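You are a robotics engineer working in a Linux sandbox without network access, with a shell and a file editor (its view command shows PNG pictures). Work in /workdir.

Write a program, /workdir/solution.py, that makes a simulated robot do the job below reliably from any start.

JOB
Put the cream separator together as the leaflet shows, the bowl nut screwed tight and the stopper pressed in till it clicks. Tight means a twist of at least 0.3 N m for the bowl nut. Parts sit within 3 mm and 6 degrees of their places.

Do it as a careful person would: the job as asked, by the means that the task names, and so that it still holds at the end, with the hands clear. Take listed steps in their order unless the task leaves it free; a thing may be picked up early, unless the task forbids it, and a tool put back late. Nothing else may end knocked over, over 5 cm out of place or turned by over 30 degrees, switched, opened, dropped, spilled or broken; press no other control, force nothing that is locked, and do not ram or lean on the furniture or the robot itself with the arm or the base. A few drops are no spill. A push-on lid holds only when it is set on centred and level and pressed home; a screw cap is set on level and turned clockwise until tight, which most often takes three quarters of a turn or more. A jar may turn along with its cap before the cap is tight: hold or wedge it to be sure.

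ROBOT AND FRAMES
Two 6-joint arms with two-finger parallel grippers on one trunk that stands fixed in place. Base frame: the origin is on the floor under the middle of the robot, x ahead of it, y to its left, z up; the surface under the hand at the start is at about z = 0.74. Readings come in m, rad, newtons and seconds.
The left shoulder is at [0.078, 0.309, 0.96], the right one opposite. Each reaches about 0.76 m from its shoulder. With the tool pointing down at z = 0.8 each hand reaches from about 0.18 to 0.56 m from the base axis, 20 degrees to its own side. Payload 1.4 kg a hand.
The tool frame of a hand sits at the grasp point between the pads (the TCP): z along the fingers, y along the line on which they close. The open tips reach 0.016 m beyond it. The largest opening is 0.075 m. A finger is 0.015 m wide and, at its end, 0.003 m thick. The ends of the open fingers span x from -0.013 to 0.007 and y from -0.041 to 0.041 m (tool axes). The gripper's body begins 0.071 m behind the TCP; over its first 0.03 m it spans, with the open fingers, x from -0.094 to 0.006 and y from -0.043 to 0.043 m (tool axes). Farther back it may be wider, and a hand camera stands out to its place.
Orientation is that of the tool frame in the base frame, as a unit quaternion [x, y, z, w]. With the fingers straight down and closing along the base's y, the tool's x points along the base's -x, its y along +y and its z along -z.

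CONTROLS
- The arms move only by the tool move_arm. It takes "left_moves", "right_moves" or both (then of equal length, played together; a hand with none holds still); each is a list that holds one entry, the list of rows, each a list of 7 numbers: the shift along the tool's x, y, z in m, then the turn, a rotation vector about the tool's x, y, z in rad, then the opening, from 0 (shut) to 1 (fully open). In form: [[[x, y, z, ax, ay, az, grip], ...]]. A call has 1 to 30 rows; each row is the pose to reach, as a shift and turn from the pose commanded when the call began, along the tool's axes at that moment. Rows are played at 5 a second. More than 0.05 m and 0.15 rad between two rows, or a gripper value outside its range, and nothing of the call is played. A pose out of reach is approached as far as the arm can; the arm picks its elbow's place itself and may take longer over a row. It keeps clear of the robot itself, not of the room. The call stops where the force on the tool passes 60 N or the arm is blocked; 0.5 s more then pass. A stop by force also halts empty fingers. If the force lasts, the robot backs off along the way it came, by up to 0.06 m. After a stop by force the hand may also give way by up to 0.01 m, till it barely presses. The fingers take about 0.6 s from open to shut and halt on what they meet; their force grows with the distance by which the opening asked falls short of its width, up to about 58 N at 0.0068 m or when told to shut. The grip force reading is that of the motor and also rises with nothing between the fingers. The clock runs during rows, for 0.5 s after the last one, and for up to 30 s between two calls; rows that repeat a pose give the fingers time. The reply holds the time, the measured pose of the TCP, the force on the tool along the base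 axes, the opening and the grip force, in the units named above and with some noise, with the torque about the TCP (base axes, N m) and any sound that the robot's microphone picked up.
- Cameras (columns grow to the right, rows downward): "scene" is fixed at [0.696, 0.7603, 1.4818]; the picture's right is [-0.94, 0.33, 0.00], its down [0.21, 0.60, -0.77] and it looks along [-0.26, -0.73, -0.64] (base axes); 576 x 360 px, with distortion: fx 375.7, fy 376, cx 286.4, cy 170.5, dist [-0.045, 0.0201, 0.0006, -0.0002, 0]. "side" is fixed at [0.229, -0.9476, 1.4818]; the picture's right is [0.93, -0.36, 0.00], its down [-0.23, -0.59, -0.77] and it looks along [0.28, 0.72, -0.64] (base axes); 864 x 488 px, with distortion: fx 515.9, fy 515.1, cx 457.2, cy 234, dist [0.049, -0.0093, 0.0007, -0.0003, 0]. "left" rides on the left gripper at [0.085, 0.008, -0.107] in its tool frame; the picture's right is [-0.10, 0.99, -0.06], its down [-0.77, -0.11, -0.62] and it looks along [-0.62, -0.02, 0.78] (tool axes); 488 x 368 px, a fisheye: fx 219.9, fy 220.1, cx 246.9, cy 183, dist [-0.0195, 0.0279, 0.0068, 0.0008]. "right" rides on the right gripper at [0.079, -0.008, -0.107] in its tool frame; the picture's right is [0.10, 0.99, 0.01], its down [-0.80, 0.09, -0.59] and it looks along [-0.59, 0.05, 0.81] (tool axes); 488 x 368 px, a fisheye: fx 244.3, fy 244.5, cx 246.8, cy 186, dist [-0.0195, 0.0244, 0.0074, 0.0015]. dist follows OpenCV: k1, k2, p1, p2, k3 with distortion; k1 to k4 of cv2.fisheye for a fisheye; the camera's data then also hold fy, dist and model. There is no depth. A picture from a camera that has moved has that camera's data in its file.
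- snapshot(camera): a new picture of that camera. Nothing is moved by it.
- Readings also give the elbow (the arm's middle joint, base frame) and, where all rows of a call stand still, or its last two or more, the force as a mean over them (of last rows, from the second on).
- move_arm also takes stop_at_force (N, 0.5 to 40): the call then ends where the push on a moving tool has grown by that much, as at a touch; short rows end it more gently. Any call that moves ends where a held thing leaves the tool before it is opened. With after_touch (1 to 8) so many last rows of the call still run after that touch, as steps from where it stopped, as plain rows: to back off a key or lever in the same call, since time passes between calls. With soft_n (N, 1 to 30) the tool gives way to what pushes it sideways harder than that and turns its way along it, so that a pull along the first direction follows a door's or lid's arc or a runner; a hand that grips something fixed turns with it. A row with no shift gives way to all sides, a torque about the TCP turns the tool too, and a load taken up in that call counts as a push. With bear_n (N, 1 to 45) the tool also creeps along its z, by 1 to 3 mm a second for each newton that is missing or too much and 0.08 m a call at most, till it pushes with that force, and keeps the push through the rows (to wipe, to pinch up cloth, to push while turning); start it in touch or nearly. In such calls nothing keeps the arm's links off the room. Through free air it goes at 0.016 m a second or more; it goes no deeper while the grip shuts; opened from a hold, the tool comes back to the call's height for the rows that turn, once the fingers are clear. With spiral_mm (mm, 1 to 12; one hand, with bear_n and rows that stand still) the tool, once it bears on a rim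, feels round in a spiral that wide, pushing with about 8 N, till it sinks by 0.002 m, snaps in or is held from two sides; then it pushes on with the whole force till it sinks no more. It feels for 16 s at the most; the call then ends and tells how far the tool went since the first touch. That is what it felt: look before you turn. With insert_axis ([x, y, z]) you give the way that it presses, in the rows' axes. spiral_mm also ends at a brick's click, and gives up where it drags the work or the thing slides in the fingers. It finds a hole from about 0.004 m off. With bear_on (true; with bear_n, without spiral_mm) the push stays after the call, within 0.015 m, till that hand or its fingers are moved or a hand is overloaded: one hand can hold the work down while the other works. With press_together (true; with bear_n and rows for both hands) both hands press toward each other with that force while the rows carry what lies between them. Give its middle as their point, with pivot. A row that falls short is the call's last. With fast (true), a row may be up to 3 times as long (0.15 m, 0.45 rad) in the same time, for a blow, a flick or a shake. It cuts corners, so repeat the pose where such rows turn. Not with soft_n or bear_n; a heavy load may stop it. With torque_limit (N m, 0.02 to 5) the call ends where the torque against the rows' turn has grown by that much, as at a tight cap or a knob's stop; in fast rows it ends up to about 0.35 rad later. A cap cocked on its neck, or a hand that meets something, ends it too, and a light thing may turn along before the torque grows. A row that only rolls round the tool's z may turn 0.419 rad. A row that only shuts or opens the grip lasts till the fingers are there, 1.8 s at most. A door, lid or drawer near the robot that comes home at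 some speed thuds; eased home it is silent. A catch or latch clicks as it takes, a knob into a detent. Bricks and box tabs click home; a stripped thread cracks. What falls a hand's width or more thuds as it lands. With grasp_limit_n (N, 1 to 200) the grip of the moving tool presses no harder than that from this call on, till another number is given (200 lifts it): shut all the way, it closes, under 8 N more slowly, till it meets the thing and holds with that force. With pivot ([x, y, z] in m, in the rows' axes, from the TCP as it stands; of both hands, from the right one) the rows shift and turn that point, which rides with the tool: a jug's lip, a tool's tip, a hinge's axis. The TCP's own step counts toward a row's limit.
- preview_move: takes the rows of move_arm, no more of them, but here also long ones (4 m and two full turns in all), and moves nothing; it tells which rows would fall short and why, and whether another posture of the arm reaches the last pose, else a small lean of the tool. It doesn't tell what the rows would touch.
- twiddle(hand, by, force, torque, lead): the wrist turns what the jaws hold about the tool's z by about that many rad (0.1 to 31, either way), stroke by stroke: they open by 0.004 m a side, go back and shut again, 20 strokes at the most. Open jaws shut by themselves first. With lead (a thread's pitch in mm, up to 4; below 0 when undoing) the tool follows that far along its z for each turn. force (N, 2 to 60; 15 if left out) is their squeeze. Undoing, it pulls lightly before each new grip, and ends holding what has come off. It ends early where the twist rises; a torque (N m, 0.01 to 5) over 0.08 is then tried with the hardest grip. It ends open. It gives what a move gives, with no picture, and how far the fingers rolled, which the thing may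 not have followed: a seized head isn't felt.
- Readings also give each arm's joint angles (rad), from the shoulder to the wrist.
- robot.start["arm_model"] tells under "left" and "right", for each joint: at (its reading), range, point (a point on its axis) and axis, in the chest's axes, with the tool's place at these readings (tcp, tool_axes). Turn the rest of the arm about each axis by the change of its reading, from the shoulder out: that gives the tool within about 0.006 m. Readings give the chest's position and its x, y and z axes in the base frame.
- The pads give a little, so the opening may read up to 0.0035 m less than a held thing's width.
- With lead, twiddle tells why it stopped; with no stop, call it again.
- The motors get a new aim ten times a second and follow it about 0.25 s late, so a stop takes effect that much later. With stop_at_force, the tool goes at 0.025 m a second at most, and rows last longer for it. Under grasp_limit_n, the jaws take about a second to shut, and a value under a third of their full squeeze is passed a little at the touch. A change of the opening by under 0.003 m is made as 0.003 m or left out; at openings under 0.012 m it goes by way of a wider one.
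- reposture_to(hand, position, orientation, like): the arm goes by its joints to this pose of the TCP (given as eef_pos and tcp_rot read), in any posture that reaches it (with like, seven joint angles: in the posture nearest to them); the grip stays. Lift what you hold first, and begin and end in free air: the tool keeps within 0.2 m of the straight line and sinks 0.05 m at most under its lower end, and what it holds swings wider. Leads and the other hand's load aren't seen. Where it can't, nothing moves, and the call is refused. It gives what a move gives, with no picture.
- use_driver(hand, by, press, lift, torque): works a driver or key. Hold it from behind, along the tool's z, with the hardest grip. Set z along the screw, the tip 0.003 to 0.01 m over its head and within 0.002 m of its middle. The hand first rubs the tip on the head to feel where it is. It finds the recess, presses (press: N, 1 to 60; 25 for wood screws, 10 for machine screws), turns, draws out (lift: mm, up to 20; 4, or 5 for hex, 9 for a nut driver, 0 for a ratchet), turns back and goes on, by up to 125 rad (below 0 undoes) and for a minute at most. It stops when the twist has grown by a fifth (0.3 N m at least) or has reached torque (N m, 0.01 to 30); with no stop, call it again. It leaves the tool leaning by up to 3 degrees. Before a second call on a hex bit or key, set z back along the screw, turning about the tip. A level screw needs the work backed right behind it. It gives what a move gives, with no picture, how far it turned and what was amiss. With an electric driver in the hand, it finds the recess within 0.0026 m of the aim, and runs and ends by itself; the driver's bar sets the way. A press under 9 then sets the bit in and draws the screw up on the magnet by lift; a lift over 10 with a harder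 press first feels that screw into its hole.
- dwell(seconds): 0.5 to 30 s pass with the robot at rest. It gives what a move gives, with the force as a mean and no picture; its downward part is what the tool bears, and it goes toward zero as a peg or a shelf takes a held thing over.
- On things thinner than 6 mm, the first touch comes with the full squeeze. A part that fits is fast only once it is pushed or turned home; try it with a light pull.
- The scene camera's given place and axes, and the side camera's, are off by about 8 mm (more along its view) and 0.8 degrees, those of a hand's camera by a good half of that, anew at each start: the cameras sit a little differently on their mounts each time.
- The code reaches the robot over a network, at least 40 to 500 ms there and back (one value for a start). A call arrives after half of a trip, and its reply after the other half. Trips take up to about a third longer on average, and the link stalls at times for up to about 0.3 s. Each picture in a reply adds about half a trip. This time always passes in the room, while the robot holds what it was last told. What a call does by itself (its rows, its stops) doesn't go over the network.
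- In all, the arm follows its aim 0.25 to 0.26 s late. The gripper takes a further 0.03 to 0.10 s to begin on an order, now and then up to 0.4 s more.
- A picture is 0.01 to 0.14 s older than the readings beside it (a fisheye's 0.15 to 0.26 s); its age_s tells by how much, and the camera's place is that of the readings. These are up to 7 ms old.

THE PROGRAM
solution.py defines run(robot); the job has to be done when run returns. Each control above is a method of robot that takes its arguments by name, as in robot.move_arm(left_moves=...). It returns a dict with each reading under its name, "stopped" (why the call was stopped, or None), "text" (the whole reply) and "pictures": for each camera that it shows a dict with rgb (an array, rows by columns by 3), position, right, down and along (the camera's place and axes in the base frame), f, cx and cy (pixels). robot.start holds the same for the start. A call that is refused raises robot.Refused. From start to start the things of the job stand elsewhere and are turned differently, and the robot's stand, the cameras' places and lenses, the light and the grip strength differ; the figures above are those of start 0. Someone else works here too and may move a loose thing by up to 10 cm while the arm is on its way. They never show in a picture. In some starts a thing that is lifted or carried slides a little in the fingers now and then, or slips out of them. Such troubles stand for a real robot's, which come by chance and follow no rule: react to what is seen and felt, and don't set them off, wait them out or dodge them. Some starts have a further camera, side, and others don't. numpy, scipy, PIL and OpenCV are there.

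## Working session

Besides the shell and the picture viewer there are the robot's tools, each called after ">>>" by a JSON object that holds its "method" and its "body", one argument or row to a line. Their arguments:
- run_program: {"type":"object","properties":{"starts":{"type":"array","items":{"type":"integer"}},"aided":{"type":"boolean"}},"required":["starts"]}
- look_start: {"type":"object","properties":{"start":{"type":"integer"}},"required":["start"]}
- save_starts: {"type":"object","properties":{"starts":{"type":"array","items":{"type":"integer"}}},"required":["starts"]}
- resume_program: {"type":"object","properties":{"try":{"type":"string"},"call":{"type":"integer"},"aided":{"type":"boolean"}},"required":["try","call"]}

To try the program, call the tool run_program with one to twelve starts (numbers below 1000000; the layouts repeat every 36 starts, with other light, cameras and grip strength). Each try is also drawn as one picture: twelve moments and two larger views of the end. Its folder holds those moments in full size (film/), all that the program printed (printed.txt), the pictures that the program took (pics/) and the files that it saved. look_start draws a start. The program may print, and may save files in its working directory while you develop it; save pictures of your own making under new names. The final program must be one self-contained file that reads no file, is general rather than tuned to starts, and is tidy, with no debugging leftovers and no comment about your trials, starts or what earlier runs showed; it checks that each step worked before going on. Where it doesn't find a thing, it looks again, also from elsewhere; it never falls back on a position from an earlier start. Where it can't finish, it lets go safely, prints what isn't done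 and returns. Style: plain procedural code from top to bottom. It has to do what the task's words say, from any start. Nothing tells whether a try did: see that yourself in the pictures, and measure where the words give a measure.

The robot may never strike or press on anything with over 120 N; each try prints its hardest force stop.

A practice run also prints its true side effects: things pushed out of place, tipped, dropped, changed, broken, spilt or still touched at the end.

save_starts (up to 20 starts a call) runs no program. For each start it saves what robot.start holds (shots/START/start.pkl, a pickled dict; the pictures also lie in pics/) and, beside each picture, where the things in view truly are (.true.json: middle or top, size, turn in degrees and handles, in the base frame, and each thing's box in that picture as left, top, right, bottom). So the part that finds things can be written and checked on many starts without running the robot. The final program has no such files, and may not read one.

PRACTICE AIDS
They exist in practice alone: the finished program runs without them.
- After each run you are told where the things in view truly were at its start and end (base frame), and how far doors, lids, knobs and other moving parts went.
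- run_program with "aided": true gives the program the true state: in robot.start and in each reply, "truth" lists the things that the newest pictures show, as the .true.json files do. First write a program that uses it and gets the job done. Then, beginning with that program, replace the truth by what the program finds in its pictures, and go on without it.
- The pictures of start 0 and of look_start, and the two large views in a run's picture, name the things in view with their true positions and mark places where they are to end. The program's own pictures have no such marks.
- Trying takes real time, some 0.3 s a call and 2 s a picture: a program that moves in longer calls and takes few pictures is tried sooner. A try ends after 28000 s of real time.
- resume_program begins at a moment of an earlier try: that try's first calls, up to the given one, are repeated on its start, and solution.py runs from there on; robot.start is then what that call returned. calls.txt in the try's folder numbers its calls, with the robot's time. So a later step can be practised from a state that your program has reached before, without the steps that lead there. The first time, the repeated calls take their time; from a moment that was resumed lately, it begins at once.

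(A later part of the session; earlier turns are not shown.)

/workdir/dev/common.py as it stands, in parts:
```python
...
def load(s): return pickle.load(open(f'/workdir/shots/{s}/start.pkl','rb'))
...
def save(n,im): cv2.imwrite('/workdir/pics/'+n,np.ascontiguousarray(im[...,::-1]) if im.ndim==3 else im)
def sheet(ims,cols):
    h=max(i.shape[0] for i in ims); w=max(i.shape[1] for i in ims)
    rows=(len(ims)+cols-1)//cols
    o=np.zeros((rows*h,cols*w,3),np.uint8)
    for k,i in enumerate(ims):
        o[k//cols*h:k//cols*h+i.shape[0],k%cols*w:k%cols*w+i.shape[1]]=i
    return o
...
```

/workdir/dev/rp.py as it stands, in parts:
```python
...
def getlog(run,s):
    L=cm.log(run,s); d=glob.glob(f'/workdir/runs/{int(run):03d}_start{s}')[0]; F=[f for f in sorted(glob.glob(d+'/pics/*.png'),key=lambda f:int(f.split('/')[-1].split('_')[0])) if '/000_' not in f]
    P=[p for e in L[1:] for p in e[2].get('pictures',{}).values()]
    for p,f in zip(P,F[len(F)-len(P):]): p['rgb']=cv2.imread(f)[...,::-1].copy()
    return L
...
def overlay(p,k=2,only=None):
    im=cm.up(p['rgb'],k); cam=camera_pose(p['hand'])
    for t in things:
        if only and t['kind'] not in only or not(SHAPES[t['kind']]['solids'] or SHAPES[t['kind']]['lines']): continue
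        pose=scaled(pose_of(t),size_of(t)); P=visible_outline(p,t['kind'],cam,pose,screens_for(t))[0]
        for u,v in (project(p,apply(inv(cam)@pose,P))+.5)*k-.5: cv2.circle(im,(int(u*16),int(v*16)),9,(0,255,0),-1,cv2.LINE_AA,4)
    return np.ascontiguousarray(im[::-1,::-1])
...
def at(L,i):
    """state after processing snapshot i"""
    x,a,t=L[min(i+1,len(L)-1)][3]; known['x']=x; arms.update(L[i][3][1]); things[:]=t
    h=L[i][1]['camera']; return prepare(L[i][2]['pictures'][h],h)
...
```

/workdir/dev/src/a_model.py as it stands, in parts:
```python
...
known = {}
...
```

```bash
cd /workdir/dev; cat src/d_find.py src/e_handle.py
```

```text
# ---------------------------------------------------------------- finding things

SURVEY = [(0.30, 0.25, 1.00, 0.1, 0.05), (0.30, 0.30, 0.98, -1.3, 0.0), (0.34, 0.00, 1.00, -0.1, 0.6),
          (0.40, 0.10, 1.04, -0.6, 0.5), (0.53, 0.10, 1.02, -0.3, 0.5), (0.47, 0.19, 1.00, -1.1, 0.4),
          (0.54, 0.34, 1.01, 0.0, 0.38), (0.36, 0.42, 1.00, 0.7, 0.15)]
CELL = 0.0025
GRID = np.dstack(np.meshgrid(np.arange(0.12, 0.96, CELL), np.arange(-0.8, 0.72, CELL)))
RINGS = {"spindle": [(34, 3), (27, 4.5), (8.5, 66)], "disc": [(29, 0.7), (14, 17), (8.5, 17)],
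         "top disc": [(29, 1), (11.8, 30), (9.4, 30)], "hood": [(33.5, 23), (16, 53), (9.2, 53)],
         "nut": [(14.5, 10), (9, 12)], "milk spout": [(55, 43), (51.8, 43), (22.5, 48)],
         "cream spout": [(55, 30), (51.8, 30), (18, 25)], "float chamber": [(55, 46), (51.8, 46), (27, 22)],
         "float": [(24, 9), (24, 3), (7, 23)], "hopper": [(100, 81), (96.8, 81), (53.2, 10)],
         "stopper": [(11.8, 81), (11.8, 70), (10, 17)]}
TINTS = {"base": (1, -1, 0), "top disc": (1, 0, -1), "nut": (1, 0, -1), "cream spout": (1, 0, -1)}
RACKED = {"disc": 26, "top disc": 26, "stopper": 24}


def recall(picture):
    """Sets the arms' readings to those of a picture."""
    for hand in SIDES:
        if (arms[hand]["q"] != picture["arms"][hand]["q"]).any():
            shake(hand, picture["arms"][hand]["q"])
        arms[hand].update(picture["arms"][hand])


def sight(picture, thing):
    """Updates a thing from a picture. Gives how well it matched, or None if it is out of sight."""
    seen = measure(picture, thing)
    if convincing(seen):
        believe(seen)
    return seen and seen["match"] * (seen["surprise"] < 30)


def from_above(picture, height):
    """The picture laid flat on a level plane, and how well it shows each spot of that plane."""
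    recall(picture)
    camera = camera_pose(picture["hand"])
    plane = np.dstack([GRID, np.full(GRID.shape[:2], height)])
    pixels = project(picture, apply(inv(camera), plane))
    some = plane[2::4, 2::4]
    free = ~concealed(some.reshape(-1, 3), camera[:3, 3], arm_blocks("left") + arm_blocks("right") + TRUNK)
    free = cv2.resize(free.reshape(some.shape[:2]).astype(np.float32), GRID.shape[1::-1]) > 0.9
    quality = np.minimum(1, 4 * (0.3 / norm(plane - camera[:3, 3])) ** 4) * free * in_view(picture, pixels)
    return sample(picture["image"], pixels), quality.astype(np.float32), camera[:3, 3]


def peaks(score, count, apart):
    score, found = score.copy(), []
    for _ in range(count):
        found.append(GRID[np.unravel_index(score.argmax(), score.shape)])
        score[norm(GRID - found[-1]) < apart] = -np.inf
    return found


def ring_votes(views, kind, lift):
    """For each spot of the table, how well the circles of a thing that stood there would show."""
    votes, weights, scale = 0, 0.7, known["x"][SCALE]
    for (field, quality, eye), (radius, height) in itertools.product(views, RINGS[kind]):
        grown = 1 / (1 - (lift + height) * MM * scale / (eye[2] - known["x"][TABLE]))
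        size = radius * MM * scale * grown / CELL
        x, y = np.meshgrid(*[np.arange(-int(size) - 3, int(size) + 4)] * 2)
        ring, angle = np.exp(-(np.hypot(x, y) - size) ** 2), 2 * np.arctan2(y, x)
        ring /= ring.sum()
        vote = cv2.filter2D(field[0], -1, ring * np.cos(angle)) + cv2.filter2D(field[1], -1, ring * np.sin(angle))
        cells = (eye[:2] + (GRID - eye[:2]) * grown - GRID[0, 0]) / CELL
        votes = votes + sample(vote, cells)
        weights = weights + sample(cv2.blur(quality, (int(2 * size),) * 2), cells)
    return votes / weights


def pipe_heading(pictures, kind, spot):
    """The turn of a spout at which its pipe shows best."""
    angles, score = np.arange(0, 2 * np.pi, 0.03), 0
    sides = np.array([(0, y, z) for y in (-7, 7) for z in range(8, 72, 6)]) * MM
    poses = scaled(frame(*spot, rz=angles), known["x"][SCALE]) @ SHAPES[kind]["solids"][1]["place"]
    for picture in pictures:
        recall(picture)
        camera = camera_pose(picture["hand"])
        pixels, ahead = (project(picture, apply(inv(camera) @ poses, sides + [0, 0, k])) for k in (0, MM))
        hidden = concealed(apply(poses, sides).reshape(-1, 3), camera[:3, 3], arm_blocks(picture["hand"]))
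        aligned = (sample(picture["blurred"][1.0], pixels) * edge_weights((ahead - pixels)[..., ::-1] * [1, -1])).sum(2)
        aligned *= in_view(picture, pixels) & ~hidden.reshape(aligned.shape)
        score = score + aligned.reshape(len(angles), 2, -1).mean(2).min(1)
    return angles[np.argmax(score)]


def radius_of(kind):
    return SHAPES[kind]["solids"][0]["profile"][:, 0].max() * known["x"][SCALE]


def height_of(kind):
    return SHAPES[kind]["solids"][0]["profile"][:, 1].max() * known["x"][SCALE]


def snapshot_of_knowledge():
    return known["x"].copy(), known["P"].copy(), [dict(thing) for thing in things], list(things)


def restore(saved):
    known["x"], known["P"], things[:] = saved[0].copy(), saved[1].copy(), saved[3]
    for thing, copy in zip(things, saved[2]):
        thing.update(copy)


def find(kind, pictures, views, lifts, count=1):
    """Adds up to count things of a kind, standing upright at one of these heights over the table."""
    trials, before = [], snapshot_of_knowledge()
    for lift in lifts:
        votes = ring_votes(views, kind, lift)
        for other in things:
            if SHAPES[other["kind"]]["solids"]:
                votes[norm(GRID - pose_of(other)[:2, 3]) < 0.8 * (radius_of(other["kind"]) + radius_of(kind))] = -1
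        for spot in peaks(votes, 5 + count, radius_of(kind)):
            cell = tuple(np.round((spot - GRID[0, 0]) / CELL).astype(int)[::-1])
            rank = [-cv2.blur(view[1], (15, 15))[cell] / norm(view[2][:2] - spot + 1j * 0.1) for view in views]
            best = [pictures[k] for k in np.argsort(rank)[:5]]
            spot = (*spot, known["x"][TABLE] + lift * MM * known["x"][SCALE])
            turn = pipe_heading(best, kind, spot) if "spout" in kind else 0.0
            thing, matches = add_thing(kind, "table", frame(*spot, rz=turn), STANDING), []
            for picture in best:
                recall(picture)
                matches.append(sight(picture, thing))
            matches = [match for match in matches if match is not None]
            trials.append((sum(matches) / (len(matches) + 0.5), pose_of(thing), best))
            restore(before)
    trials.sort(key=lambda trial: -trial[0])
    say(kind, [(round(float(t[0]), 2), *t[1][:2, 3].round(2).tolist()) for t in trials[count - 1:count + 2]])
    found = []
    for score, pose, best in trials[:count]:
        if score > 0.25:
            found.append(add_thing(kind, "table", pose, STANDING))
            for picture in best:
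                recall(picture)
                sight(picture, found[-1])
    return found


def lock_on_base(pictures):
    """First calibration of an arm: finds the red base in one picture and follows it through the others."""
    trials, before = [], snapshot_of_knowledge()
    for first in range(len(pictures)):
        ordered = pictures[first:] + pictures[:first]
        if not named("base"):
            flat, quality, _ = from_above(ordered[0], known["x"][TABLE] + 0.09)
            red = np.clip((flat[..., 0] - flat[..., 1]) / flat[..., 0] - 0.1, 0, 0.12) * (quality > 0.2)
            spot = peaks(cv2.GaussianBlur(red, (0, 0), 0.03 / CELL), 1, 0)[0]
            add_thing("base", "table", frame(*spot, known["x"][TABLE]), STANDING * [5, 5, 1, 1, 1, 1])
        score = 0
        for picture in ordered:
            recall(picture)
            score += sight(picture, named("base")) or 0
        trials.append((score, snapshot_of_knowledge()))
        restore(before)
    say('base', [round(float(t[0]), 2) for t in trials])
    score, best = max(trials, key=lambda trial: trial[0])
    restore(best)
    return score > 0.8


def flatten(pictures):
    views = []
    for picture in pictures:
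        flat, quality, eye = from_above(picture, known["x"][TABLE])
        views.append((edge_field(flat).transpose(2, 0, 1)[:2] * quality, quality, eye))
    return views


def review(pictures):
    """Runs the filter afresh over the pictures, starting from what is now known."""
    known["P"] = np.diag(np.r_[0.05, 0.008, ARM_SIGMA, ARM_SIGMA, np.zeros(len(known["x"]) - 66)] ** 2)
    for thing in things:
        known["P"][thing["at"], thing["at"]] = STANDING ** 2
    for picture in pictures[::2]:
        recall(picture)
        fingers = add_thing("fingers", picture["hand"], hand_pose(picture["hand"]), np.zeros(6))
        sight(picture, fingers)
        forget(fingers)
        known["x"], known["P"] = known["x"][:-6], known["P"][:-6, :-6]
    for picture in pictures:
        recall(picture)
        take_in(picture)


def take_in(picture, reach=0.5):
    """Updates all things near the camera, those that look largest first."""
    eye = camera_pose(picture["hand"])[:3, 3]
    near = [(norm(pose_of(t)[:3, 3] - eye), t) for t in things if t["kind"] in RINGS or t["kind"] == "base"]
    for distance, thing in sorted(near, key=lambda pair: pair[0] / radius_of(pair[1]["kind"])):
        thing["match"] = sight(picture, thing) if distance < reach else None


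def survey():
    pictures = []
    for hand in SIDES:
        if hand_pose(hand)[2, 3] < 0.99:
            glide(hand, frame(z=0.99 - hand_pose(hand)[2, 3]) @ hand_pose(hand), speed=1)
    for hand, side in SIDES.items():
        park(OTHER[hand])
        for x, y, z, yaw, pitch in SURVEY:
            travel(hand, joints_for(hand, frame(x, side * y, z) @ attitude(side * yaw, pitch)))
            pictures.append(photograph(hand))
    review(pictures)
    for first in (0, len(SURVEY)):
        lock_on_base([pictures[first + k] for k in (3, 2, 5, 4)])
    views = flatten(pictures)
    for kind in ("hopper", "cream spout", "milk spout", "float chamber"):
        find(kind, pictures, views, [0])
    review(pictures)
    views = flatten(pictures)
    for kind in ("top disc", "disc", "stopper", "hood", "spindle", "float", "nut"):
        find(kind, pictures, views, [RACKED.get(kind, 0)], 6 if kind == "disc" else 1)
    review(pictures)
    return pictures


# ---------------------------------------------------------------- looking, picking and placing

# Ways to hold each part: offset from its axis, height of the fingertips, width there, and room left for the approach.
GRIPS = {"spindle": [(0, 36, 17.6, 24)], "disc": [(0, -7, 58, 20)], "top disc": [(0, 19, 23.6, 24)],
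         "hood": [(0, 43.5, 32, 24)], "nut": [(0, 2, 29, 24)], "float": [(0, 11, 14, 18)],
         "milk spout": [(53.4, 30, 3.2, 7), (-53.4, 30, 3.2, 7)],
         "cream spout": [(53.4, 18, 3.2, 10), (-53.4, 18, 3.2, 10)],
         "float chamber": [(53.4, 27, 3.2, 18), (-53.4, 27, 3.2, 18)],
         "hopper": [(0, 12, 22.6, 22), (98.4, 54, 3.2, 20), (-98.4, 54, 3.2, 20)],
         "stopper": [(0, 64, 23.6, 24)]}
PITCHES = np.arange(-5, 66, 5) * DEG
TURNS = np.arange(0, 360, 7.5) * DEG


def grip_pose(grip, pitch, turn):
    """The tool in the part's frame, with the middle of the fingertips' pads on the place that they hold."""
    scale, drop = known["x"][SCALE] * MM, 0.0065 * np.cos(pitch) + 0.008 * np.sin(abs(pitch))
    pad = frame(rz=turn) @ frame(y=grip[0] * scale, z=grip[1] * scale + drop) @ attitude(0, pitch)
    return pad @ frame(0.001, 0, -0.0095)


def opening(grip):
    return min(OPEN, (grip[2] * known["x"][SCALE] + grip[3]) * MM)


def upright(pose):
    return frame(*pose[:3, 3], rz=heading(pose))


def ease(hand, tools, width, close_by, rise):
    """How easily a hand takes each tool pose, and that much higher: 1 is with ease, 0 or less not at all.

    The fingers may come near the table and the things in close_by.
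    """
    flat = tools.reshape(-1, 4, 4)
    both = np.stack([flat, frame(z=rise) @ flat])
    q = joints_for(hand, both)
    result = np.minimum(leeway(q).min(0) / 0.15 - 0.1, 1)
    able = result > 0
    if able.any():
        blocks = hand_blocks(hand, width)
        body, fingers = (apply(both[:, able], cloud_of_blocks(part)) for part in (blocks[:4], blocks[4:]))
        far = bodies(t for t in things if t["parent"] not in SIDES and not any(t is c for c in close_by)) + TRUNK
        clear = np.minimum(distances(body, far + bodies(close_by)), distances(fingers, far, table=False)).min(0)
        result[able] = np.minimum(result[able], (clear - 0.003) / 0.014)
    result = np.where(result > 0, result * (1 - 0.12 * norm(q[0, :, 4:])), result)
    return result.reshape(tools.shape[:-2])


def grip_ease(hand, kind, pose, close_by, rise):
    """The ease of every grip, pitch and turn for a part at a pose."""
    table = [ease(hand, pose @ grip_pose(grip, PITCHES[:, None], TURNS), opening(grip), close_by, rise)
             * (0.4 if grip[0] and kind == "hopper" else 1) for grip in GRIPS[kind]]
    return np.array(table) * (1 - 0.3 * abs(PITCHES[:, None] - 15 * DEG))


def approach_height(kind):
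    return height_of(kind) * (kind != "hopper") - min(g[1] for g in GRIPS[kind]) * MM * known["x"][SCALE] * (
        kind != "hopper") + 0.02 + 0.015 * (kind == "hopper")


def stack():
    return [thing for thing in things if "base" in (thing["kind"], thing["parent"])]


def neighbours(thing):
    """A thing and what it stands on."""
    return [t for t in things if t is thing or t["kind"] == "rack"]


def look(hand):
    picture = photograph(hand)
    take_in(picture)
    say('look', hand, [(t['kind'][:5], round(float(t['match']), 2)) for t in things if t.get('match') is not None and (t['match'] < .25 or t['parent'] != 'table')])
    return picture


def view(hand, points, without=(), elevation=0.6):
    """Takes a free hand's camera to where it sees these points well, unless it does so already."""
    rng, middle, count = np.random.default_rng(0), points.mean(0), 1500
    ray = unit(np.c_[-rng.uniform(0.0, 0.45, count), rng.uniform(-0.35, 0.35, count), np.ones(count)])
    offset = mount(hand)[:3, 3] + ray * rng.uniform(0.16, 0.34, (count, 1))
    turned = attitude(rng.uniform(-2, 2, count), rng.uniform(-0.1, 1.4, count))
    q = joints_for(hand, frame(*middle) @ turned @ frame(*-offset.T))
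    q = np.vstack([arms[hand]["q"], q[leeway(q) > 0.05][:300]])
    cameras = hand_pose(hand, q) @ mount(hand)
    towards, other = cameras[:, :3, 3] - middle, unit(camera_pose(OTHER[hand])[:3, 3] - middle)
    merit = -4 * norm(towards) - 0.6 * abs(np.arcsin(unit(towards)[:, 2]) - elevation)
    merit -= 0.6 * abs(unit(towards[:, :2]) @ other[:2]) * bool(held_by(OTHER[hand]))
    merit[0] += 0.25
    merit[room(hand, q) < np.r_[0.03, np.full(len(q) - 1, 0.045)]] = -np.inf
    screens = surroundings(hand, without)
    own, picture = hand_blocks(hand, arms[hand]["width"]), known["robot"].start["pictures"][hand]
    best = np.argsort(-merit)[:25]
    for k in best:
        fingers = [(b, hand_pose(hand, q[k]) @ place) for b, place in own]
        shown = in_view(picture, project(picture, apply(inv(cameras[k]), points)))
        merit[k] += 2 * np.mean(shown & ~concealed(points, cameras[k, :3, 3], screens + fingers))
    best = best[merit[best].argmax()]
    if best and np.isfinite(merit[best]):
        path = route(hand, q[best])
        if path is not None:
            play(hand, paced(path))


def view_thing(hand, thing, elevation=0.6):
    points = apply(scaled(pose_of(thing), size_of(thing)), cloud_of(thing["kind"]))
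    view(hand, points[::len(points) // 30 + 1], [thing], elevation)


def make_way(hand, poses):
    """Parks the other arm if it is near where this hand is going."""
    cloud = apply(np.array(poses), cloud_of_blocks(hand_blocks(hand, OPEN)))
    if distances(cloud, arm_blocks(OTHER[hand]), table=False).min() < 0.035:
        park(OTHER[hand])


def pick(thing, hand, grip, pitch, turn):
    kind, rise = thing["kind"], frame(z=approach_height(thing["kind"]))
    hold = grip_pose(grip, pitch, turn)
    make_way(hand, [upright(pose_of(thing)) @ hold, rise @ upright(pose_of(thing)) @ hold])
    travel(hand, joints_for(hand, rise @ upright(pose_of(thing)) @ hold), opening(grip))
    look(hand)
    say('pick', kind, hand, grip, round(pitch / DEG), thing["match"], untwist(inv(rise @ upright(pose_of(thing)) @ hold) @ hand_pose(hand)) * 1e3)
    settle(hand, rise @ upright(pose_of(thing)) @ hold, 0.15 * grip[3] * MM)
    glide(hand, frame(z=0.002) @ upright(pose_of(thing)) @ hold, speed=0.25)
    look(hand)
    say(' down', thing["match"], untwist(inv(upright(pose_of(thing)) @ hold) @ hand_pose(hand)) * 1e3)
    settle(hand, upright(pose_of(thing)) @ hold, 0.001)
    say(' settled', untwist(inv(upright(pose_of(thing)) @ hold) @ hand_pose(hand)) * 1e3)
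    reply = set_fingers(hand, 0)
    say(' shut', arms[hand]["width"], reply[hand + "_finger_force"], grip[2] * size_of(thing))
    if kind in RACKED:
        add_thing("peg", "table", frame(*pose_of(thing)[:2, 3], known["x"][TABLE]), STANDING)
    tool = hand_pose(hand)
    aside = (inv(tool) @ pose_of(thing) @ hold)[1, 3]
    attach(thing, hand, tool @ frame(y=-aside) @ inv(tool) @ pose_of(thing), np.zeros(6))
    loosen(thing, [0.0015, 0.0006, 0.0015, 0.03, 0.05, 0.03])
    glide(hand, rise @ tool, speed=0.25)
    look(hand)
    say(' lifted', thing["match"], known["x"][thing["at"]] * 1e3, arms[hand]["width"])


def choose(thing, seat, rise):
    """The easiest way to take a part straight to its seat: ease, hand, grip, pitch, turn there and turn here."""
    kind, options = thing["kind"], []
    for hand in SIDES:
        here = grip_ease(hand, kind, upright(pose_of(thing)), neighbours(thing), approach_height(kind))
        there = grip_ease(hand, kind, seat, stack() + [thing], rise)
        both = np.minimum(here, there if "spout" in kind else there.max(2, keepdims=True))
        g, p, t = np.unravel_index((both + 0.1 * here).argmax(), both.shape)
        spin = 0 if "spout" in kind else TURNS[there[g, p].argmax()] - TURNS[t]
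        options.append((both[g, p, t], hand, GRIPS[kind][g], PITCHES[p], TURNS[t], spin))
    return max(options)
```

```bash
cd /workdir/dev; cat tlog.py x7.py rp.py common.py p3.py
```

```text
import pickle, time, traceback, copy
np.set_printoptions(precision=4,suppress=True,linewidth=200)
LOG=[]; OUT=[]
def say(*a): OUT.append('%d '%len(LOG)+' '.join(str(x) for x in a))
class Wrap:
    def __init__(s,r): s.r=r; s.start=r.start; s.Refused=r.Refused; LOG.append(('start',{},r.start,None))
    def __getattr__(s,n):
        def f(**k):
            st=copy.deepcopy((known['x'],arms,things))
            r=getattr(s.r,n)(**k); q=dict(r); q['pictures']={c:{a:b for a,b in p.items() if a!='rgb'} for c,p in r.get('pictures',{}).items()}
            LOG.append((n,k,q,st)); return r
        return f
def logged(main):
    def run(robot):
        t=time.time()
        try: main(Wrap(robot))
        except Exception: say(traceback.format_exc()); print(traceback.format_exc()[-400:])
        say('real',time.time()-t,'cpu',time.process_time())
        pickle.dump(LOG,open('log.pkl','wb')); open('out.txt','w').write('\n'.join(OUT)+'\n')
    return run
def checkpoint(name):
    pickle.dump(({k:v for k,v in known.items() if k!='robot'},arms,things,{h:dict(p) for h,p in known['robot'].start['pictures'].items() if h in SIDES}),open('state_%s.pkl'%name.replace(' ','_'),'wb')); say('CHECKPOINT',name,'call',len(LOG)-1)
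def resume(robot,f):
    k,a,t,p=pickle.load(open(f,'rb')); known.update(k,robot=robot); arms.update(a); things[:]=t; robot.start=dict(robot.start,pictures=p)
def lasttruth(name):
    for e in LOG[::-1]:
        if e[0]=='snapshot': return [(t['centre'],t['foot_top_z'][0],t['yaw'],t['tilt']) for t in e[2].get('truth',[]) if name in t['name'] and (name!='cone' or t['centre'][2]>.8)]
def main(robot):
    resume(robot,'/workdir/runs/009_start3/state_above.pkl'); h,o='right','left'; spin=0.3927
    t=named('spindle'); s=known['x'][0]; seat=lambda:upright(pose_of(named('base')))@frame(z=97*MM*known['x'][0])
    tool=lambda z,a=0:seat()@frame(z=z,rz=spin+a)@inv(pose_of(t))@hand_pose(h)
    off=lambda:(untwist(inv(seat())@pose_of(t)@frame(rz=-spin))*1e3).round(1)
    rep=lambda r:say(off(),r[h+'_contact_force'],r[h+'_torque'],r['stopped'],[l for l in r['text'].split('\n') if not l.startswith(('left','right','chest','clock'))])
    rep(glide(h,tool(.012))); rep(glide(h,tool(.003),speed=.2))
    for a in (-10,-25,-40,-55,-70,-85,-95):
        rep(glide(h,tool(off()[2]*MM,a*DEG),speed=.5))
        if off()[2]<7: break
    look(h); say(lasttruth('spindle')); a=off()[5]*MM
    for i in range(6): rep(glide(h,tool(off()[2]*MM-.005,a),hold=3))
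    look(h); look(o); say(off(),lasttruth('spindle'))
    for i in range(5): rep(glide(h,tool(off()[2]*MM+.005,a),hold=3))
    set_fingers(h,.04); attach(t,'base',pose_of(t),[.001]*3+[.02]*3); rep(glide(h,frame(z=.06)@hand_pose(h))); look(h); look(o); say(off(),lasttruth('spindle')); checkpoint('spindle')
    for k in range(2):
        t=[x for x in things if x['kind']=='disc' and x['parent']=='table'][0]; seat=lambda:upright(pose_of(named('spindle')))@frame(z=(5+2.3*k)*MM*s)
        e,h,g,p,turn,spin=choose(t,seat()@frame(z=.01),0.07); say(e,h,g,p,turn,spin); o=OTHER[h]
        pick(t,h,g,p,turn); say(lasttruth('cone'),pose_of(t)[:3,3])
        make_way(h,[tool(.08),tool(.01)]); travel(h,joints_for(h,tool(.08))); say(off()); loosen(t,[.001,.0003,.001,.01,.03,.01]); look(h); say(off())
        view_thing(o,t); glide(h,tool(.066)); look(o); say(off()); look(h); say(off(),lasttruth('cone'))
        for z in(.06,.055,.05,.045,.03,.012): rep(glide(h,tool(z),speed=.25))
        look(o); say(off(),lasttruth('cone'))
        set_fingers(h,OPEN); attach(t,'base',seat(),[.001,.001,.002]+[.02]*3); glide(h,frame(z=.08)@hand_pose(h)); look(h); look(o); say(off(),lasttruth('cone')); checkpoint('disc%d'%k)
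run=logged(main)
import time,sys,glob,pickle,types,common as cm, edge as eg
exec(''.join(open(f).read() for f in sorted(glob.glob('/workdir/dev/src/[a-z]_*.py'))))
def say(*a): print(*a)
def getlog(run,s):
    L=cm.log(run,s); d=glob.glob(f'/workdir/runs/{int(run):03d}_start{s}')[0]; F=[f for f in sorted(glob.glob(d+'/pics/*.png'),key=lambda f:int(f.split('/')[-1].split('_')[0])) if '/000_' not in f]
    P=[p for e in L[1:] for p in e[2].get('pictures',{}).values()]
    for p,f in zip(P,F[len(F)-len(P):]): p['rgb']=cv2.imread(f)[...,::-1].copy()
    return L
class Replay:
    def __init__(s,L): s.L=L; s.i=0; s.start=L[0][2]
    def __getattr__(s,n):
        def f(**k):
            s.i+=1; assert s.L[s.i][0]==n,(s.i,n,s.L[s.i][0]); return s.L[s.i][2]
        return f
def overlay(p,k=2,only=None):
    im=cm.up(p['rgb'],k); cam=camera_pose(p['hand'])
    for t in things:
        if only and t['kind'] not in only or not(SHAPES[t['kind']]['solids'] or SHAPES[t['kind']]['lines']): continue
        pose=scaled(pose_of(t),size_of(t)); P=visible_outline(p,t['kind'],cam,pose,screens_for(t))[0]
        for u,v in (project(p,apply(inv(cam)@pose,P))+.5)*k-.5: cv2.circle(im,(int(u*16),int(v*16)),9,(0,255,0),-1,cv2.LINE_AA,4)
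    return np.ascontiguousarray(im[::-1,::-1])
KN={'brass':'top disc','milk':'milk spout','cream':'cream spout','chamber':'float chamber'}
def compare(tr):
    O,s=eg.things(tr); o=[]
    for (n,c),t in zip(O,tr):
        T=[pose_of(x) for x in things if x['kind']==KN.get(n,n)]
        if not T: o.append(n+' MISSING'); continue
        T=min(T,key=lambda T:norm(T[:3,3]-c)); o.append('%s %.0f'%(n[:3],norm(T[:2,3]-c[:2])*1e3)+(' (%.0f)'%(wrap(heading(T)-t['yaw']*DEG)/DEG) if n in('milk','cream') else ''))
    print('  s %.3f/%.3f'%(known['x'][0],s),'dz %.1f'%((known['x'][1]-O[0][1][2])*1e3),'yaw %.1f/%d'%(heading(pose_of(named('base')))/DEG,tr[-1]['yaw']+90),*o)
def at(L,i):
    """state after processing snapshot i"""
    x,a,t=L[min(i+1,len(L)-1)][3]; known['x']=x; arms.update(L[i][3][1]); things[:]=t
    h=L[i][1]['camera']; return prepare(L[i][2]['pictures'][h],h)
def crop(p,P,r=60,k=4,over=True,gain=1):
    u,v=project(p,apply(inv(camera_pose(p['hand'])),np.array([P])))[0]; im=overlay(p,k)[::-1,::-1] if over else cm.up(p['rgb'],k)
    im=cv2.getRectSubPix(np.ascontiguousarray(im),(2*r*k,2*r*k),(u*k,v*k))[::-1,::-1]
    return (255*(im/255.)**(1/gain)).astype(np.uint8)
import json,glob,pickle,numpy as np,cv2
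def load(s): return pickle.load(open(f'/workdir/shots/{s}/start.pkl','rb'))
def truth(s):
    best=[]
    for f in glob.glob(f'/workdir/shots/{s}/pics/*.true.json'):
        t=json.load(open(f))['things']
        if len(t)>len(best): best=t
    return best
def proj(p,P):
    P=np.asarray(P,float); sh=P.shape[:-1]
    R=np.array([p['right'],p['down'],p['along']]); c=(P.reshape(-1,3)-np.array(p['position']))@R.T
    d=p['dist']
    if p['model']=='fisheye':
        r=np.hypot(c[:,0],c[:,1])+1e-12; t=np.arctan2(r,c[:,2]); t2=t*t
        td=t*(1+t2*(d[0]+t2*(d[1]+t2*(d[2]+t2*d[3]))))
        x=c[:,0]/r*td; y=c[:,1]/r*td
    else:
        a=c[:,0]/c[:,2]; b=c[:,1]/c[:,2]; r2=a*a+b*b
        k=1+r2*(d[0]+r2*(d[1]+r2*d[4]))
        x=a*k+2*d[2]*a*b+d[3]*(r2+2*a*a); y=b*k+d[2]*(r2+2*b*b)+2*d[3]*a*b
    return np.stack([x*p['f']+p['cx'],y*p['fy']+p['cy']],-1).reshape(sh+(2,))
def top(p,z,x0=0.1,x1=1.0,y0=-0.7,y1=0.7,res=0.0025):
    X,Y=np.meshgrid(np.arange(x1,x0,-res),np.arange(y1,y0,-res),indexing='ij')
    uv=proj(p,np.stack([X,Y,X*0+z],-1)).astype(np.float32)
    return cv2.remap(p['rgb'],uv[...,0],uv[...,1],cv2.INTER_CUBIC)
def save(n,im): cv2.imwrite('/workdir/pics/'+n,np.ascontiguousarray(im[...,::-1]) if im.ndim==3 else im)
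def sheet(ims,cols):
    h=max(i.shape[0] for i in ims); w=max(i.shape[1] for i in ims)
    rows=(len(ims)+cols-1)//cols
    o=np.zeros((rows*h,cols*w,3),np.uint8)
    for k,i in enumerate(ims):
        o[k//cols*h:k//cols*h+i.shape[0],k%cols*w:k%cols*w+i.shape[1]]=i
    return o
def label(im,t):
    im=np.ascontiguousarray(im); cv2.putText(im,str(t),(4,16),0,0.55,(0,0,0),3); cv2.putText(im,str(t),(4,16),0,0.55,(0,255,0),1); return im
def rays(p,uv):
    uv=np.asarray(uv,float); sh=uv.shape[:-1]; uv=uv.reshape(-1,2)
    x=(uv[:,0]-p['cx'])/p['f']; y=(uv[:,1]-p['cy'])/p['fy']; d=np.asarray(p['dist'],float)
    if p['model']=='fisheye':
        td=np.hypot(x,y)+1e-12; t=td.copy()
        for _ in range(10):
            t2=t*t
            t-=(t*(1+t2*(d[0]+t2*(d[1]+t2*(d[2]+t2*d[3]))))-td)/(1+t2*(3*d[0]+t2*(5*d[1]+t2*(7*d[2]+t2*9*d[3]))))
        c=np.stack([x/td*np.sin(t),y/td*np.sin(t),np.cos(t)],-1)
    else:
        u=cv2.undistortPoints(np.stack([x,y],-1)[:,None],np.eye(3),d)[:,0]
        c=np.c_[u,np.ones(len(u))]; c/=np.linalg.norm(c,axis=1)[:,None]
    return (c@np.array([p['right'],p['down'],p['along']])).reshape(sh+(3,))
def tri(obs):
    A=np.zeros((3,3)); b=np.zeros(3)
    for p,uv in obs:
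        d=rays(p,uv); M=np.eye(3)-np.outer(d,d); A+=M; b+=M@np.array(p['position'])
    return np.linalg.solve(A,b)
def onplane(p,uv,z):
    d=rays(p,uv); o=np.array(p['position']); return o+d*((z-o[2])/d[...,2:3])
np.set_printoptions(precision=4,suppress=True,linewidth=200)
def log(run,s='*'):
    return pickle.load(open(glob.glob(f'/workdir/runs/{int(run):03d}_start{s}/log.pkl')[0],'rb'))
def pics(run,s='*'):
    return {i:dict(p,cam=c) for i,e in enumerate(log(run,s)) if i for c,p in e[2].get('pictures',{}).items()}
def up(im,k): return cv2.resize(im,None,fx=k,fy=k,interpolation=cv2.INTER_CUBIC)
exec(open('rp.py').read())
for s in sys.argv[2:]:
    t=time.time(); L=getlog(sys.argv[1],s); begin(Replay(L)); P=survey(); print(s,time.time()-t); compare(cm.truth(s))
```

View /workdir/start0/pics/000_side.png

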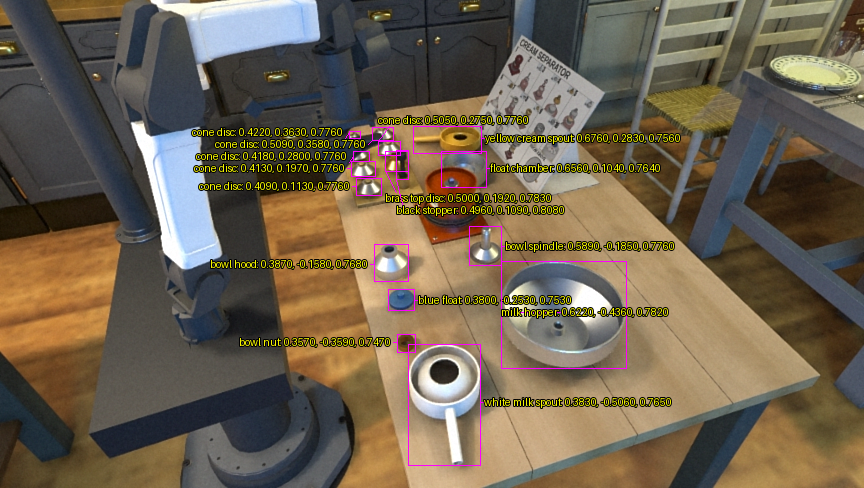

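```bash
cd /workdir; cat runs/010_start3/out.txt | cut -c1-220; ls runs/010_start3 runs/010_start3/film; head -5 runs/010_start3/calls.txt; tail -3 runs/010_start3/calls.txt; python -c "
import json;print(json.dumps(json.load(open('shots/3/pics/000_scene.true.json')))[:3500])"; ls pics | head -100
```

```text
2 [ 0.7 -0.7 12.8 -1.7  1.5 -3.1] [1.5, 1.5, 0.2] [-0.01, 0.02, -0.02] None []
3 [-0.3  0.5  9.6  2.3 -6.2  6.6] [1.7, 1.6, 3.5] [-0.03, 0.03, 0.01] None []
4 [  -0.6   -0.2   10.     3.9    2.7 -172.3] [0.3, -0.9, 3.2] [-0.06, 0.04, 0.04] None []
5 [  -0.2   -0.5   10.8    0.5   -1.3 -436.2] [0.8, -1.0, 3.2] [-0.01, 0.03, -0.01] None []
6 [  -0.7   -0.5   10.6   -4.5    2.3 -697.6] [-1.9, -1.5, -0.1] [0.03, -0.02, 0.0] None []
7 [  -0.6   -1.1   10.1   -3.    -0.8 -955.5] [-2.2, -2.5, -0.2] [-0.04, 0.06, 0.04] None []
8 [   -0.8    -0.7     8.9    -6.6     1.3 -1225.8] [1.4, 0.7, 2.0] [-0.02, 0.08, 0.03] None []
9 [   -2.2    -0.8     4.    -14.6     5.5 -1419.1] [0.0, -1.3, 0.1] [0.75, -0.34, 0.74] None []
10 look right [('spind', 0.66)]
10 [([0.423, -0.006, 0.888], 0.851, -7.0, 1)]
11 [   -0.5    -0.6     3.9     0.1     3.4 -1434.2] [-0.4, -3.4, -0.3] [0.58, -0.2, 0.61] None []
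12 [   -0.4    -0.6     1.2     1.8    -0.6 -1432.2] [1.4, -0.4, 4.3] [0.49, -0.15, 0.48] None []
13 [   -1.1    -0.      0.7     0.6     2.5 -1415.4] [-3.1, -3.1, 2.8] [0.29, -0.16, 0.34] None []
14 [   -0.6    -0.4     0.5     0.7    -2.4 -1417.1] [-1.7, -3.1, 3.4] [0.34, -0.07, 0.43] None []
15 [    0.      0.2     0.3    11.3    -2.  -1417.4] [1.7, 2.1, 9.9] [0.03, 0.12, 0.31] None []
16 [    0.1     0.1    -0.      5.9    -2.  -1413.7] [-2.0, -2.2, 6.9] [0.15, -0.03, 0.4] None []
17 look right [('spind', 0.65)]
18 look left [('base', 0.06), ('float', 0.04), ('stopp', 0.01), ('spind', 0.05), ('float', 0.04), ('nut', 0.02)]
18 [    0.5    -0.1     1.      6.1    -3.4 -1413.6] [([0.424, -0.006, 0.886], 0.85, -7.0, 0)]
19 [    0.4    -0.6     1.2    -3.5    -3.5 -1414.8] [-3.9, -5.9, 3.7] [0.46, -0.27, 0.53] None []
20 [    0.6    -0.4     1.7    -6.8    -2.3 -1412.7] [-0.7, -2.0, 4.1] [0.31, -0.12, 0.43] None []
21 [    0.6    -0.5     2.     -6.2    -2.3 -1417.3] [-0.9, -2.3, 3.4] [0.6, -0.28, 0.63] None []
22 [    0.6    -0.4     2.3    -4.5    -1.3 -1415. ] [0.4, -1.5, 1.8] [0.5, -0.36, 0.54] None []
23 [    0.4    -0.5     2.6    -4.9    -1.4 -1417.5] [-2.9, -5.2, -1.8] [0.65, -0.3, 0.64] None []
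25 [   -1.6    -2.      2.8   -12.     -0.6 -1420.7] [-4.0, -8.5, -8.7] [0.45, -1.02, 0.69] None []
26 look right [('spind', 0.64)]
27 look left [('base', 0.06), ('float', 0.04), ('stopp', 0.03), ('spind', 0.06), ('float', 0.07), ('nut', 0.0)]
27 [   -2.      0.4     3.2     3.9    -8.3 -1420.7] [([0.423, -0.006, 0.886], 0.85, -7.0, 0)]
27 CHECKPOINT spindle call 26
27 0.8494313291252885 right (0, -7, 58, 20) 0.6981317007977318 1.0471975511965976 0.7853981633974485
30 look right []
30 pick disc right (0, -7, 58, 20) 40 0.4366041850682277 [-52.3695  23.1264  -9.5958 -22.5301 -98.6991  70.1749]
33 look right [('stopp', 0.09)]
33  down 0.4366031174141672 [-1.3942  0.2055 -2.3245 -1.2823  0.1402 -2.1337]
36  settled [-1.0614  0.1063 -0.1271  1.6321  1.4367  4.8613]
37  shut 0.0597 58.3 61.36393039320843
39 look right [('disc', 0.47), ('disc', 0.21)]
39  lifted 0.47232324176933793 [ -0.2064  -0.0057  -0.5589 -25.7606   7.8678   3.1667] 0.0597
39 [([0.276, 0.158, 0.823], 0.813, -96.0, 2)] [0.2674 0.1601 0.8125]
40 [-1.5 -0.7 83.5  6.5  6.5  3.9]
41 look right [('disc', 0.43), ('spind', 0.61)]
41 [-3.  -1.3 84.3  8.1 -0.8  4.4]
44 look left [('disc', 0.32), ('spind', 0.6)]
44 [ 0.3 -1.8 65.2 -1.5 -2.3  2.9]
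45 look right [('disc', 0.44), ('spind', 0.67)]
45 [ 0.2 -1.8 65.3 -0.7 -2.5  2.7] [([0.421, -0.008, 0.93], 0.92, -116.0, 1)]
46 [-0.1  0.6 59.7 -5.4  3.3 -6.3] [-1.1, 0.2, 0.6] [0.0, 0.04, 0.01] None []
47 [-0.7 -0.  55.6 -1.8 -2.7  5.5] [0.3, -0.4, 0.2] [0.0, 0.05, -0.03] None []
48 [ 0.8 -0.4 49.2  0.9 -2.   1. ] [-1.1, 0.4, 0.5] [-0.01, 0.02, 0.01] None []
49 [-0.9  0.1 46.6  1.1 -1.9 -5. ] [-0.5, -0.4, 0.8] [0.01, 0.03, 0.04] None []
50 [ 0.   0.2 28.8 -2.1  8.6  2.9] [-1.3, -0.1, -0.2] [-0.03, -0.02, -0.03] None []
51 [ 0.3  0.8 12.4  5.5 -1.8  0.3] [0.9, 0.5, 0.9] [0.03, 0.02, 0.0] None []
52 look left [('disc', 0.31), ('spind', 0.61)]
52 [ 0.3  0.8 12.4  6.6 -1.9  0.3] [([0.423, -0.007, 0.878], 0.868, -116.0, 1)]
55 look right [('disc', 0.34), ('spind', 0.68)]
56 look left [('disc', 0.35), ('spind', 0.53)]
56 [   0.5    0.1    1.     5.   -10.1 -785.4] [([0.423, -0.006, 0.865], 0.856, -117.0, 0)]
56 CHECKPOINT disc0 call 55
56 0.9119510811562902 right (0, -7, 58, 20) 0.5235987755982988 1.1780972450961724 0.6544984694978737
59 look right []
59 pick disc right (0, -7, 58, 20) 30 0.5489781914804934 [ -6.297    0.0303  -3.2671  -5.9421 -11.9385   2.7864]
62 look right []
62  down 0.47831043655947764 [-1.3185  0.7182 -2.5483 -1.2326  3.9537 -2.5683]
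65  settled [ 4.1575  0.4286  3.5006  0.7351  3.4312 -5.9079]
66  shut 0.0593 57.8 61.273078282749644
68 look right [('disc', 0.46)]
68  lifted 0.45503828400672225 [-0.0288  0.0617 -0.0036 -5.2104 -3.0775  1.2872] 0.0593
68 [([0.285, 0.243, 0.826], 0.817, -96.0, 0), ([0.423, -0.006, 0.865], 0.856, -117.0, 0)] [0.2762 0.2457 0.8154]
69 [ 0.1 -1.  84.   6.7 10.5 -6.2]
70 look right [('disc', 0.38), ('disc', 0.39), ('spind', 0.7)]
70 [ 0.9 -0.  83.7  5.   2.1 -7.1]
73 look left [('disc', 0.22), ('disc', 0.29), ('spind', 0.68)]
73 [-0.6 -2.9 64.9 -5.3 -4.2  2.9]
74 look right [('disc', 0.38), ('disc', 0.43), ('spind', 0.79)]
74 [-1.6 -2.8 64.8 -4.3 -3.1  4.7] [([0.419, -0.006, 0.932], 0.922, -123.0, 1), ([0.423, -0.006, 0.865], 0.856, -117.0, 0)]
75 [ 0.8  0.1 59.  -3.3 -3.8  3. ] [-1.2, 0.9, 1.1] [-0.01, -0.01, -0.04] None []
76 [-0.8  0.1 54.3 -1.9  4.1  0.4] [0.1, 0.6, 0.4] [-0.02, 0.0, 0.02] None []
77 [-0.1 -0.4 50.1  1.3 -2.3 -1.1] [0.0, 0.2, 0.9] [0.0, 0.02, 0.01] None []
78 [ 0.2  0.8 46.2  1.6  2.4  1.1] [2.8, 2.1, 0.4] [-0.08, 0.02, 0.03] None []
79 [-0.7  0.1 31.   3.8  5.6 -1.3] [0.2, -0.3, 1.1] [0.03, 0.01, 0.05] None []
80 [-0.1  1.  13.2  6.9 -3.3 -0.7] [0.3, -0.4, 1.2] [-0.02, 0.03, 0.02] None []
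81 look left [('disc', 0.24)]
81 [-0.1  0.4 13.2  5.9 -4.2 -0.6] [([0.423, -0.006, 0.881], 0.871, -124.0, 1), ([0.423, -0.006, 0.866], 0.856, -117.0, 1)]
84 look right [('disc', 0.44), ('disc', 0.34), ('spind', 0.65)]
85 look left [('disc', 0.28), ('spind', 0.44)]
85 [   0.6   -0.2    1.6    8.4    2.9 -654.6] [([0.423, -0.006, 0.868], 0.859, -122.0, 0), ([0.423, -0.006, 0.865], 0.856, -117.0, 0)]
85 CHECKPOINT disc1 call 84
85 real 111.82146668434143 cpu 8.981884582
runs/010_start3:
calls.txt
film
film.png
log.pkl
out.txt
pics
printed.txt
solution.py
state_disc0.pkl
state_disc1.pkl
state_spindle.pkl

runs/010_start3/film:
00_0s.png
01_13s.png
02_35s.png
03_48s.png
04_87s.png
05_110s.png
06_124s.png
07_147s.png
08_168s.png
09_189s.png
10_223s.png
11_236s.png
1 2.0 s move_arm
2 3.8 s move_arm
3 3.8 s snapshot
4 7.5 s move_arm
5 7.5 s snapshot
138 235.2 s move_arm
139 235.3 s snapshot
140 235.7 s snapshot
{"time_s": 0.0, "things": [{"name": "bowl spindle", "centre": [0.357, -0.136, 0.783], "size": [0.071, 0.071, 0.071], "yaw": 57.0, "tilt": 0, "foot_top_z": [0.747, 0.819], "box": [267, 137, 285, 155]}, {"name": "cone disc", "centre": [0.302, 0.41, 0.784], "size": [0.061, 0.061, 0.018], "yaw": -96.0, "tilt": 0, "foot_top_z": [0.775, 0.792], "box": [398, 244, 422, 265]}, {"name": "cone disc", "centre": [0.293, 0.327, 0.784], "size": [0.061, 0.061, 0.018], "yaw": -96.0, "tilt": 0, "foot_top_z": [0.775, 0.792], "box": [378, 222, 400, 241]}, {"name": "cone disc", "centre": [0.285, 0.244, 0.784], "size": [0.061, 0.061, 0.018], "yaw": -96.0, "tilt": 0, "foot_top_z": [0.775, 0.792], "box": [359, 201, 380, 219]}, {"name": "cone disc", "centre": [0.276, 0.16, 0.784], "size": [0.061, 0.061, 0.018], "yaw": -96.0, "tilt": 0, "foot_top_z": [0.775, 0.792], "box": [342, 183, 362, 199]}, {"name":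 "cone disc", "centre": [0.39, 0.401, 0.784], "size": [0.061, 0.061, 0.018], "yaw": -96.0, "tilt": 0, "foot_top_z": [0.775, 0.792], "box": [373, 259, 397, 281]}, {"name": "cone disc", "centre": [0.381, 0.318, 0.784], "size": [0.061, 0.061, 0.018], "yaw": -96.0, "tilt": 0, "foot_top_z": [0.775, 0.792], "box": [353, 236, 375, 256]}, {"name": "brass top disc", "centre": [0.372, 0.234, 0.79], "size": [0.061, 0.061, 0.032], "yaw": -96.0, "tilt": 0, "foot_top_z": [0.775, 0.806], "box": [335, 213, 357, 233]}, {"name": "bowl hood", "centre": [0.385, -0.218, 0.775], "size": [0.07, 0.07, 0.056], "yaw": 140.0, "tilt": 0, "foot_top_z": [0.747, 0.803], "box": [247, 130, 267, 151]}, {"name": "white milk spout", "centre": [0.237, -0.363, 0.773], "size": [0.192, 0.115, 0.05], "yaw": -70.0, "tilt": 0, "foot_top_z": [0.747, 0.798], "box": [248, 94, 290, 120]}, {"name": "yellow cream spout", "centre": [0.559, 0.357, 0.763], "size": [0.192, 0.115, 0.031], "yaw": 38.0, "tilt": 0, "foot_top_z": [0.747, 0.779], "box": [304, 259, 350, 338]}, {"name": "float chamber", "centre": [0.537, 0.12, 0.772], "size": [0.115, 0.115, 0.048], "yaw": 63.0, "tilt": 0, "foot_top_z": [0.747, 0.796], "box": [256, 205, 296, 247]}, {"name": "blue float", "centre": [0.554, 0.004, 0.76], "size": [0.05, 0.05, 0.025], "yaw": -130.0, "tilt": 0, "foot_top_z": [0.747, 0.773], "box": [242, 199, 259, 214]}, {"name": "milk hopper", "centre": [0.563, -0.259, 0.79], "size": [0.21, 0.21, 0.085], "yaw": -175.0, "tilt": 0, "foot_top_z": [0.747, 0.832], "box": [172, 121, 237, 174]}, {"name": "bowl nut", "centre": [0.234, -0.158, 0.754], "size": [0.03, 0.03, 0.013], "yaw": 88.0, "tilt": 0, "foot_top_z": [0.747, 0.76], "box": [296, 131, 304, 138]}, {"name": "black stopper", "centre": [0.363, 0.151, 0.816], "size": [0.025, 0.025, 0.087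], "yaw": -96.0, "tilt": 0, "foot_top_z": [0.772, 0.859], "box": [326, 183, 336, 203]}]}
a.png
b.png
sheet0.png
sheet1.png
sheet2.png
```

```bash
cd /workdir/dev; cat > q1.py <<'E'
exec(open('rp.py').read())
L=getlog(10,3)
for i,e in enumerate(L[:30]):
    r=e[2]
    if 'left_joint angles' in r: print(i,e[0],np.round(r['left_joint angles'],3),r['left_contact_force'],r['right_contact_force'],r['stopped'])
print(L[9][2]['text'])
k,a,t,p=pickle.load(open('/workdir/runs/009_start3/state_above.pkl','rb')); known.update(k); print(a['left'])
ims=[]
for i in (9,16,17,18):
    if L[i][0]=='snapshot': ims.append(overlay(at(L,i),1))
    elif L[i+1][0]=='snapshot': ims.append(overlay(at(L,i+1),1))
cm.save('a.png',cm.sheet(ims,2))
E
python q1.py
```

```text
0 start [ 0.686 -0.216  0.     2.012  0.614  1.613  0.094] [1.0, -0.2, -0.1] [1.3, 2.0, -0.2] None
1 move_arm [ 0.686 -0.216  0.     2.012  0.614  1.613  0.094] [1.2, 0.6, 0.7] [1.5, 1.5, 0.2] None
2 move_arm [ 0.686 -0.216  0.     2.012  0.614  1.613  0.094] [1.2, -0.4, 1.0] [1.7, 1.6, 3.5] None
3 move_arm [ 0.686 -0.216  0.     2.012  0.614  1.613  0.094] [1.1, 0.3, 1.0] [0.3, -0.9, 3.2] None
4 move_arm [ 0.686 -0.216  0.     2.012  0.614  1.613  0.094] [1.3, 0.6, 1.3] [0.8, -1.0, 3.2] None
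5 move_arm [ 0.686 -0.216  0.     2.012  0.614  1.613  0.094] [1.7, 0.5, 0.9] [-1.9, -1.5, -0.1] None
6 move_arm [ 0.686 -0.216  0.     2.012  0.614  1.613  0.094] [0.9, 0.0, 1.1] [-2.2, -2.5, -0.2] None
7 move_arm [ 0.686 -0.216  0.     2.012  0.614  1.613  0.094] [0.6, 0.2, 0.6] [1.4, 0.7, 2.0] None
8 move_arm [ 0.67  -0.216  0.     2.012  0.634  1.7    0.086] [2.0, 3.4, 0.1] [0.0, -1.3, 0.1] None
10 move_arm [ 0.67  -0.216  0.     2.012  0.637  1.7    0.086] [3.1, 2.0, 1.1] [-0.4, -3.4, -0.3] None
11 move_arm [ 0.67  -0.216  0.     2.012  0.641  1.689  0.084] [1.9, 2.8, 0.3] [1.4, -0.4, 4.3] None
12 move_arm [ 0.67  -0.216  0.     2.012  0.641  1.681  0.084] [1.9, 2.5, 1.1] [-3.1, -3.1, 2.8] None
13 move_arm [ 0.67  -0.216  0.     2.012  0.642  1.681  0.084] [1.9, 2.1, 0.2] [-1.7, -3.1, 3.4] None
14 move_arm [ 0.67  -0.216  0.     2.012  0.642  1.676  0.084] [2.7, 2.1, 1.1] [1.7, 2.1, 9.9] None
15 move_arm [ 0.67  -0.216  0.     2.012  0.642  1.677  0.084] [2.3, 2.8, 1.4] [-2.0, -2.2, 6.9] None
18 move_arm [ 0.67  -0.216  0.     2.012  0.641  1.682  0.084] [2.7, 3.7, 1.1] [-3.9, -5.9, 3.7] None
19 move_arm [ 0.67  -0.216  0.     2.012  0.637  1.684  0.084] [2.1, 2.5, 1.0] [-0.7, -2.0, 4.1] None
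20 move_arm [ 0.67  -0.216  0.     2.012  0.637  1.684  0.084] [2.7, 4.7, 1.4] [-0.9, -2.3, 3.4] None
21 move_arm [ 0.67  -0.216  0.     2.012  0.637  1.684  0.084] [1.6, 2.4, 1.0] [0.4, -1.5, 1.8] None
22 move_arm [ 0.67  -0.216  0.     2.012  0.637  1.684  0.084] [2.3, 3.9, 1.7] [-2.9, -5.2, -1.8] None
23 move_arm [ 0.67  -0.216  0.     2.012  0.637  1.682  0.084] [2.4, 2.5, 0.3] [-2.1, -3.4, -0.8] None
24 move_arm [ 0.665 -0.244  0.     1.997  0.565  1.684  0.087] [0.4, 6.1, 4.3] [-4.0, -8.5, -8.7] None
27 move_arm [-0.321 -0.168  0.     1.812  1.203  1.562 -0.024] [-1.4, -1.6, -2.3] [0.9, 0.7, -2.7] None
28 move_arm [-0.323 -0.168  0.     1.812  1.203  1.562 -0.024] [-0.6, -0.5, -0.5] [1.1, -0.1, 0.6] None
taken
{'q': array([-0.6855, -0.2165,  2.0133,  0.6132,  0.0413,  0.0939]), 'slack': np.float64(-1.0), 'lag': array([-0.002 , -0.0034,  0.0024, -0.0013,  0.0016,  0.0017]), 'order': 1.0, 'width': 0.0749, 'mount': array([[-0.0896, -0.7624, -0.6408,  0.0797],
       [ 0.9922, -0.0127, -0.1237,  0.0044],
       [ 0.0862, -0.6469,  0.7577, -0.1058],
       [ 0.    ,  0.    ,  0.    ,  1.    ]])}
```

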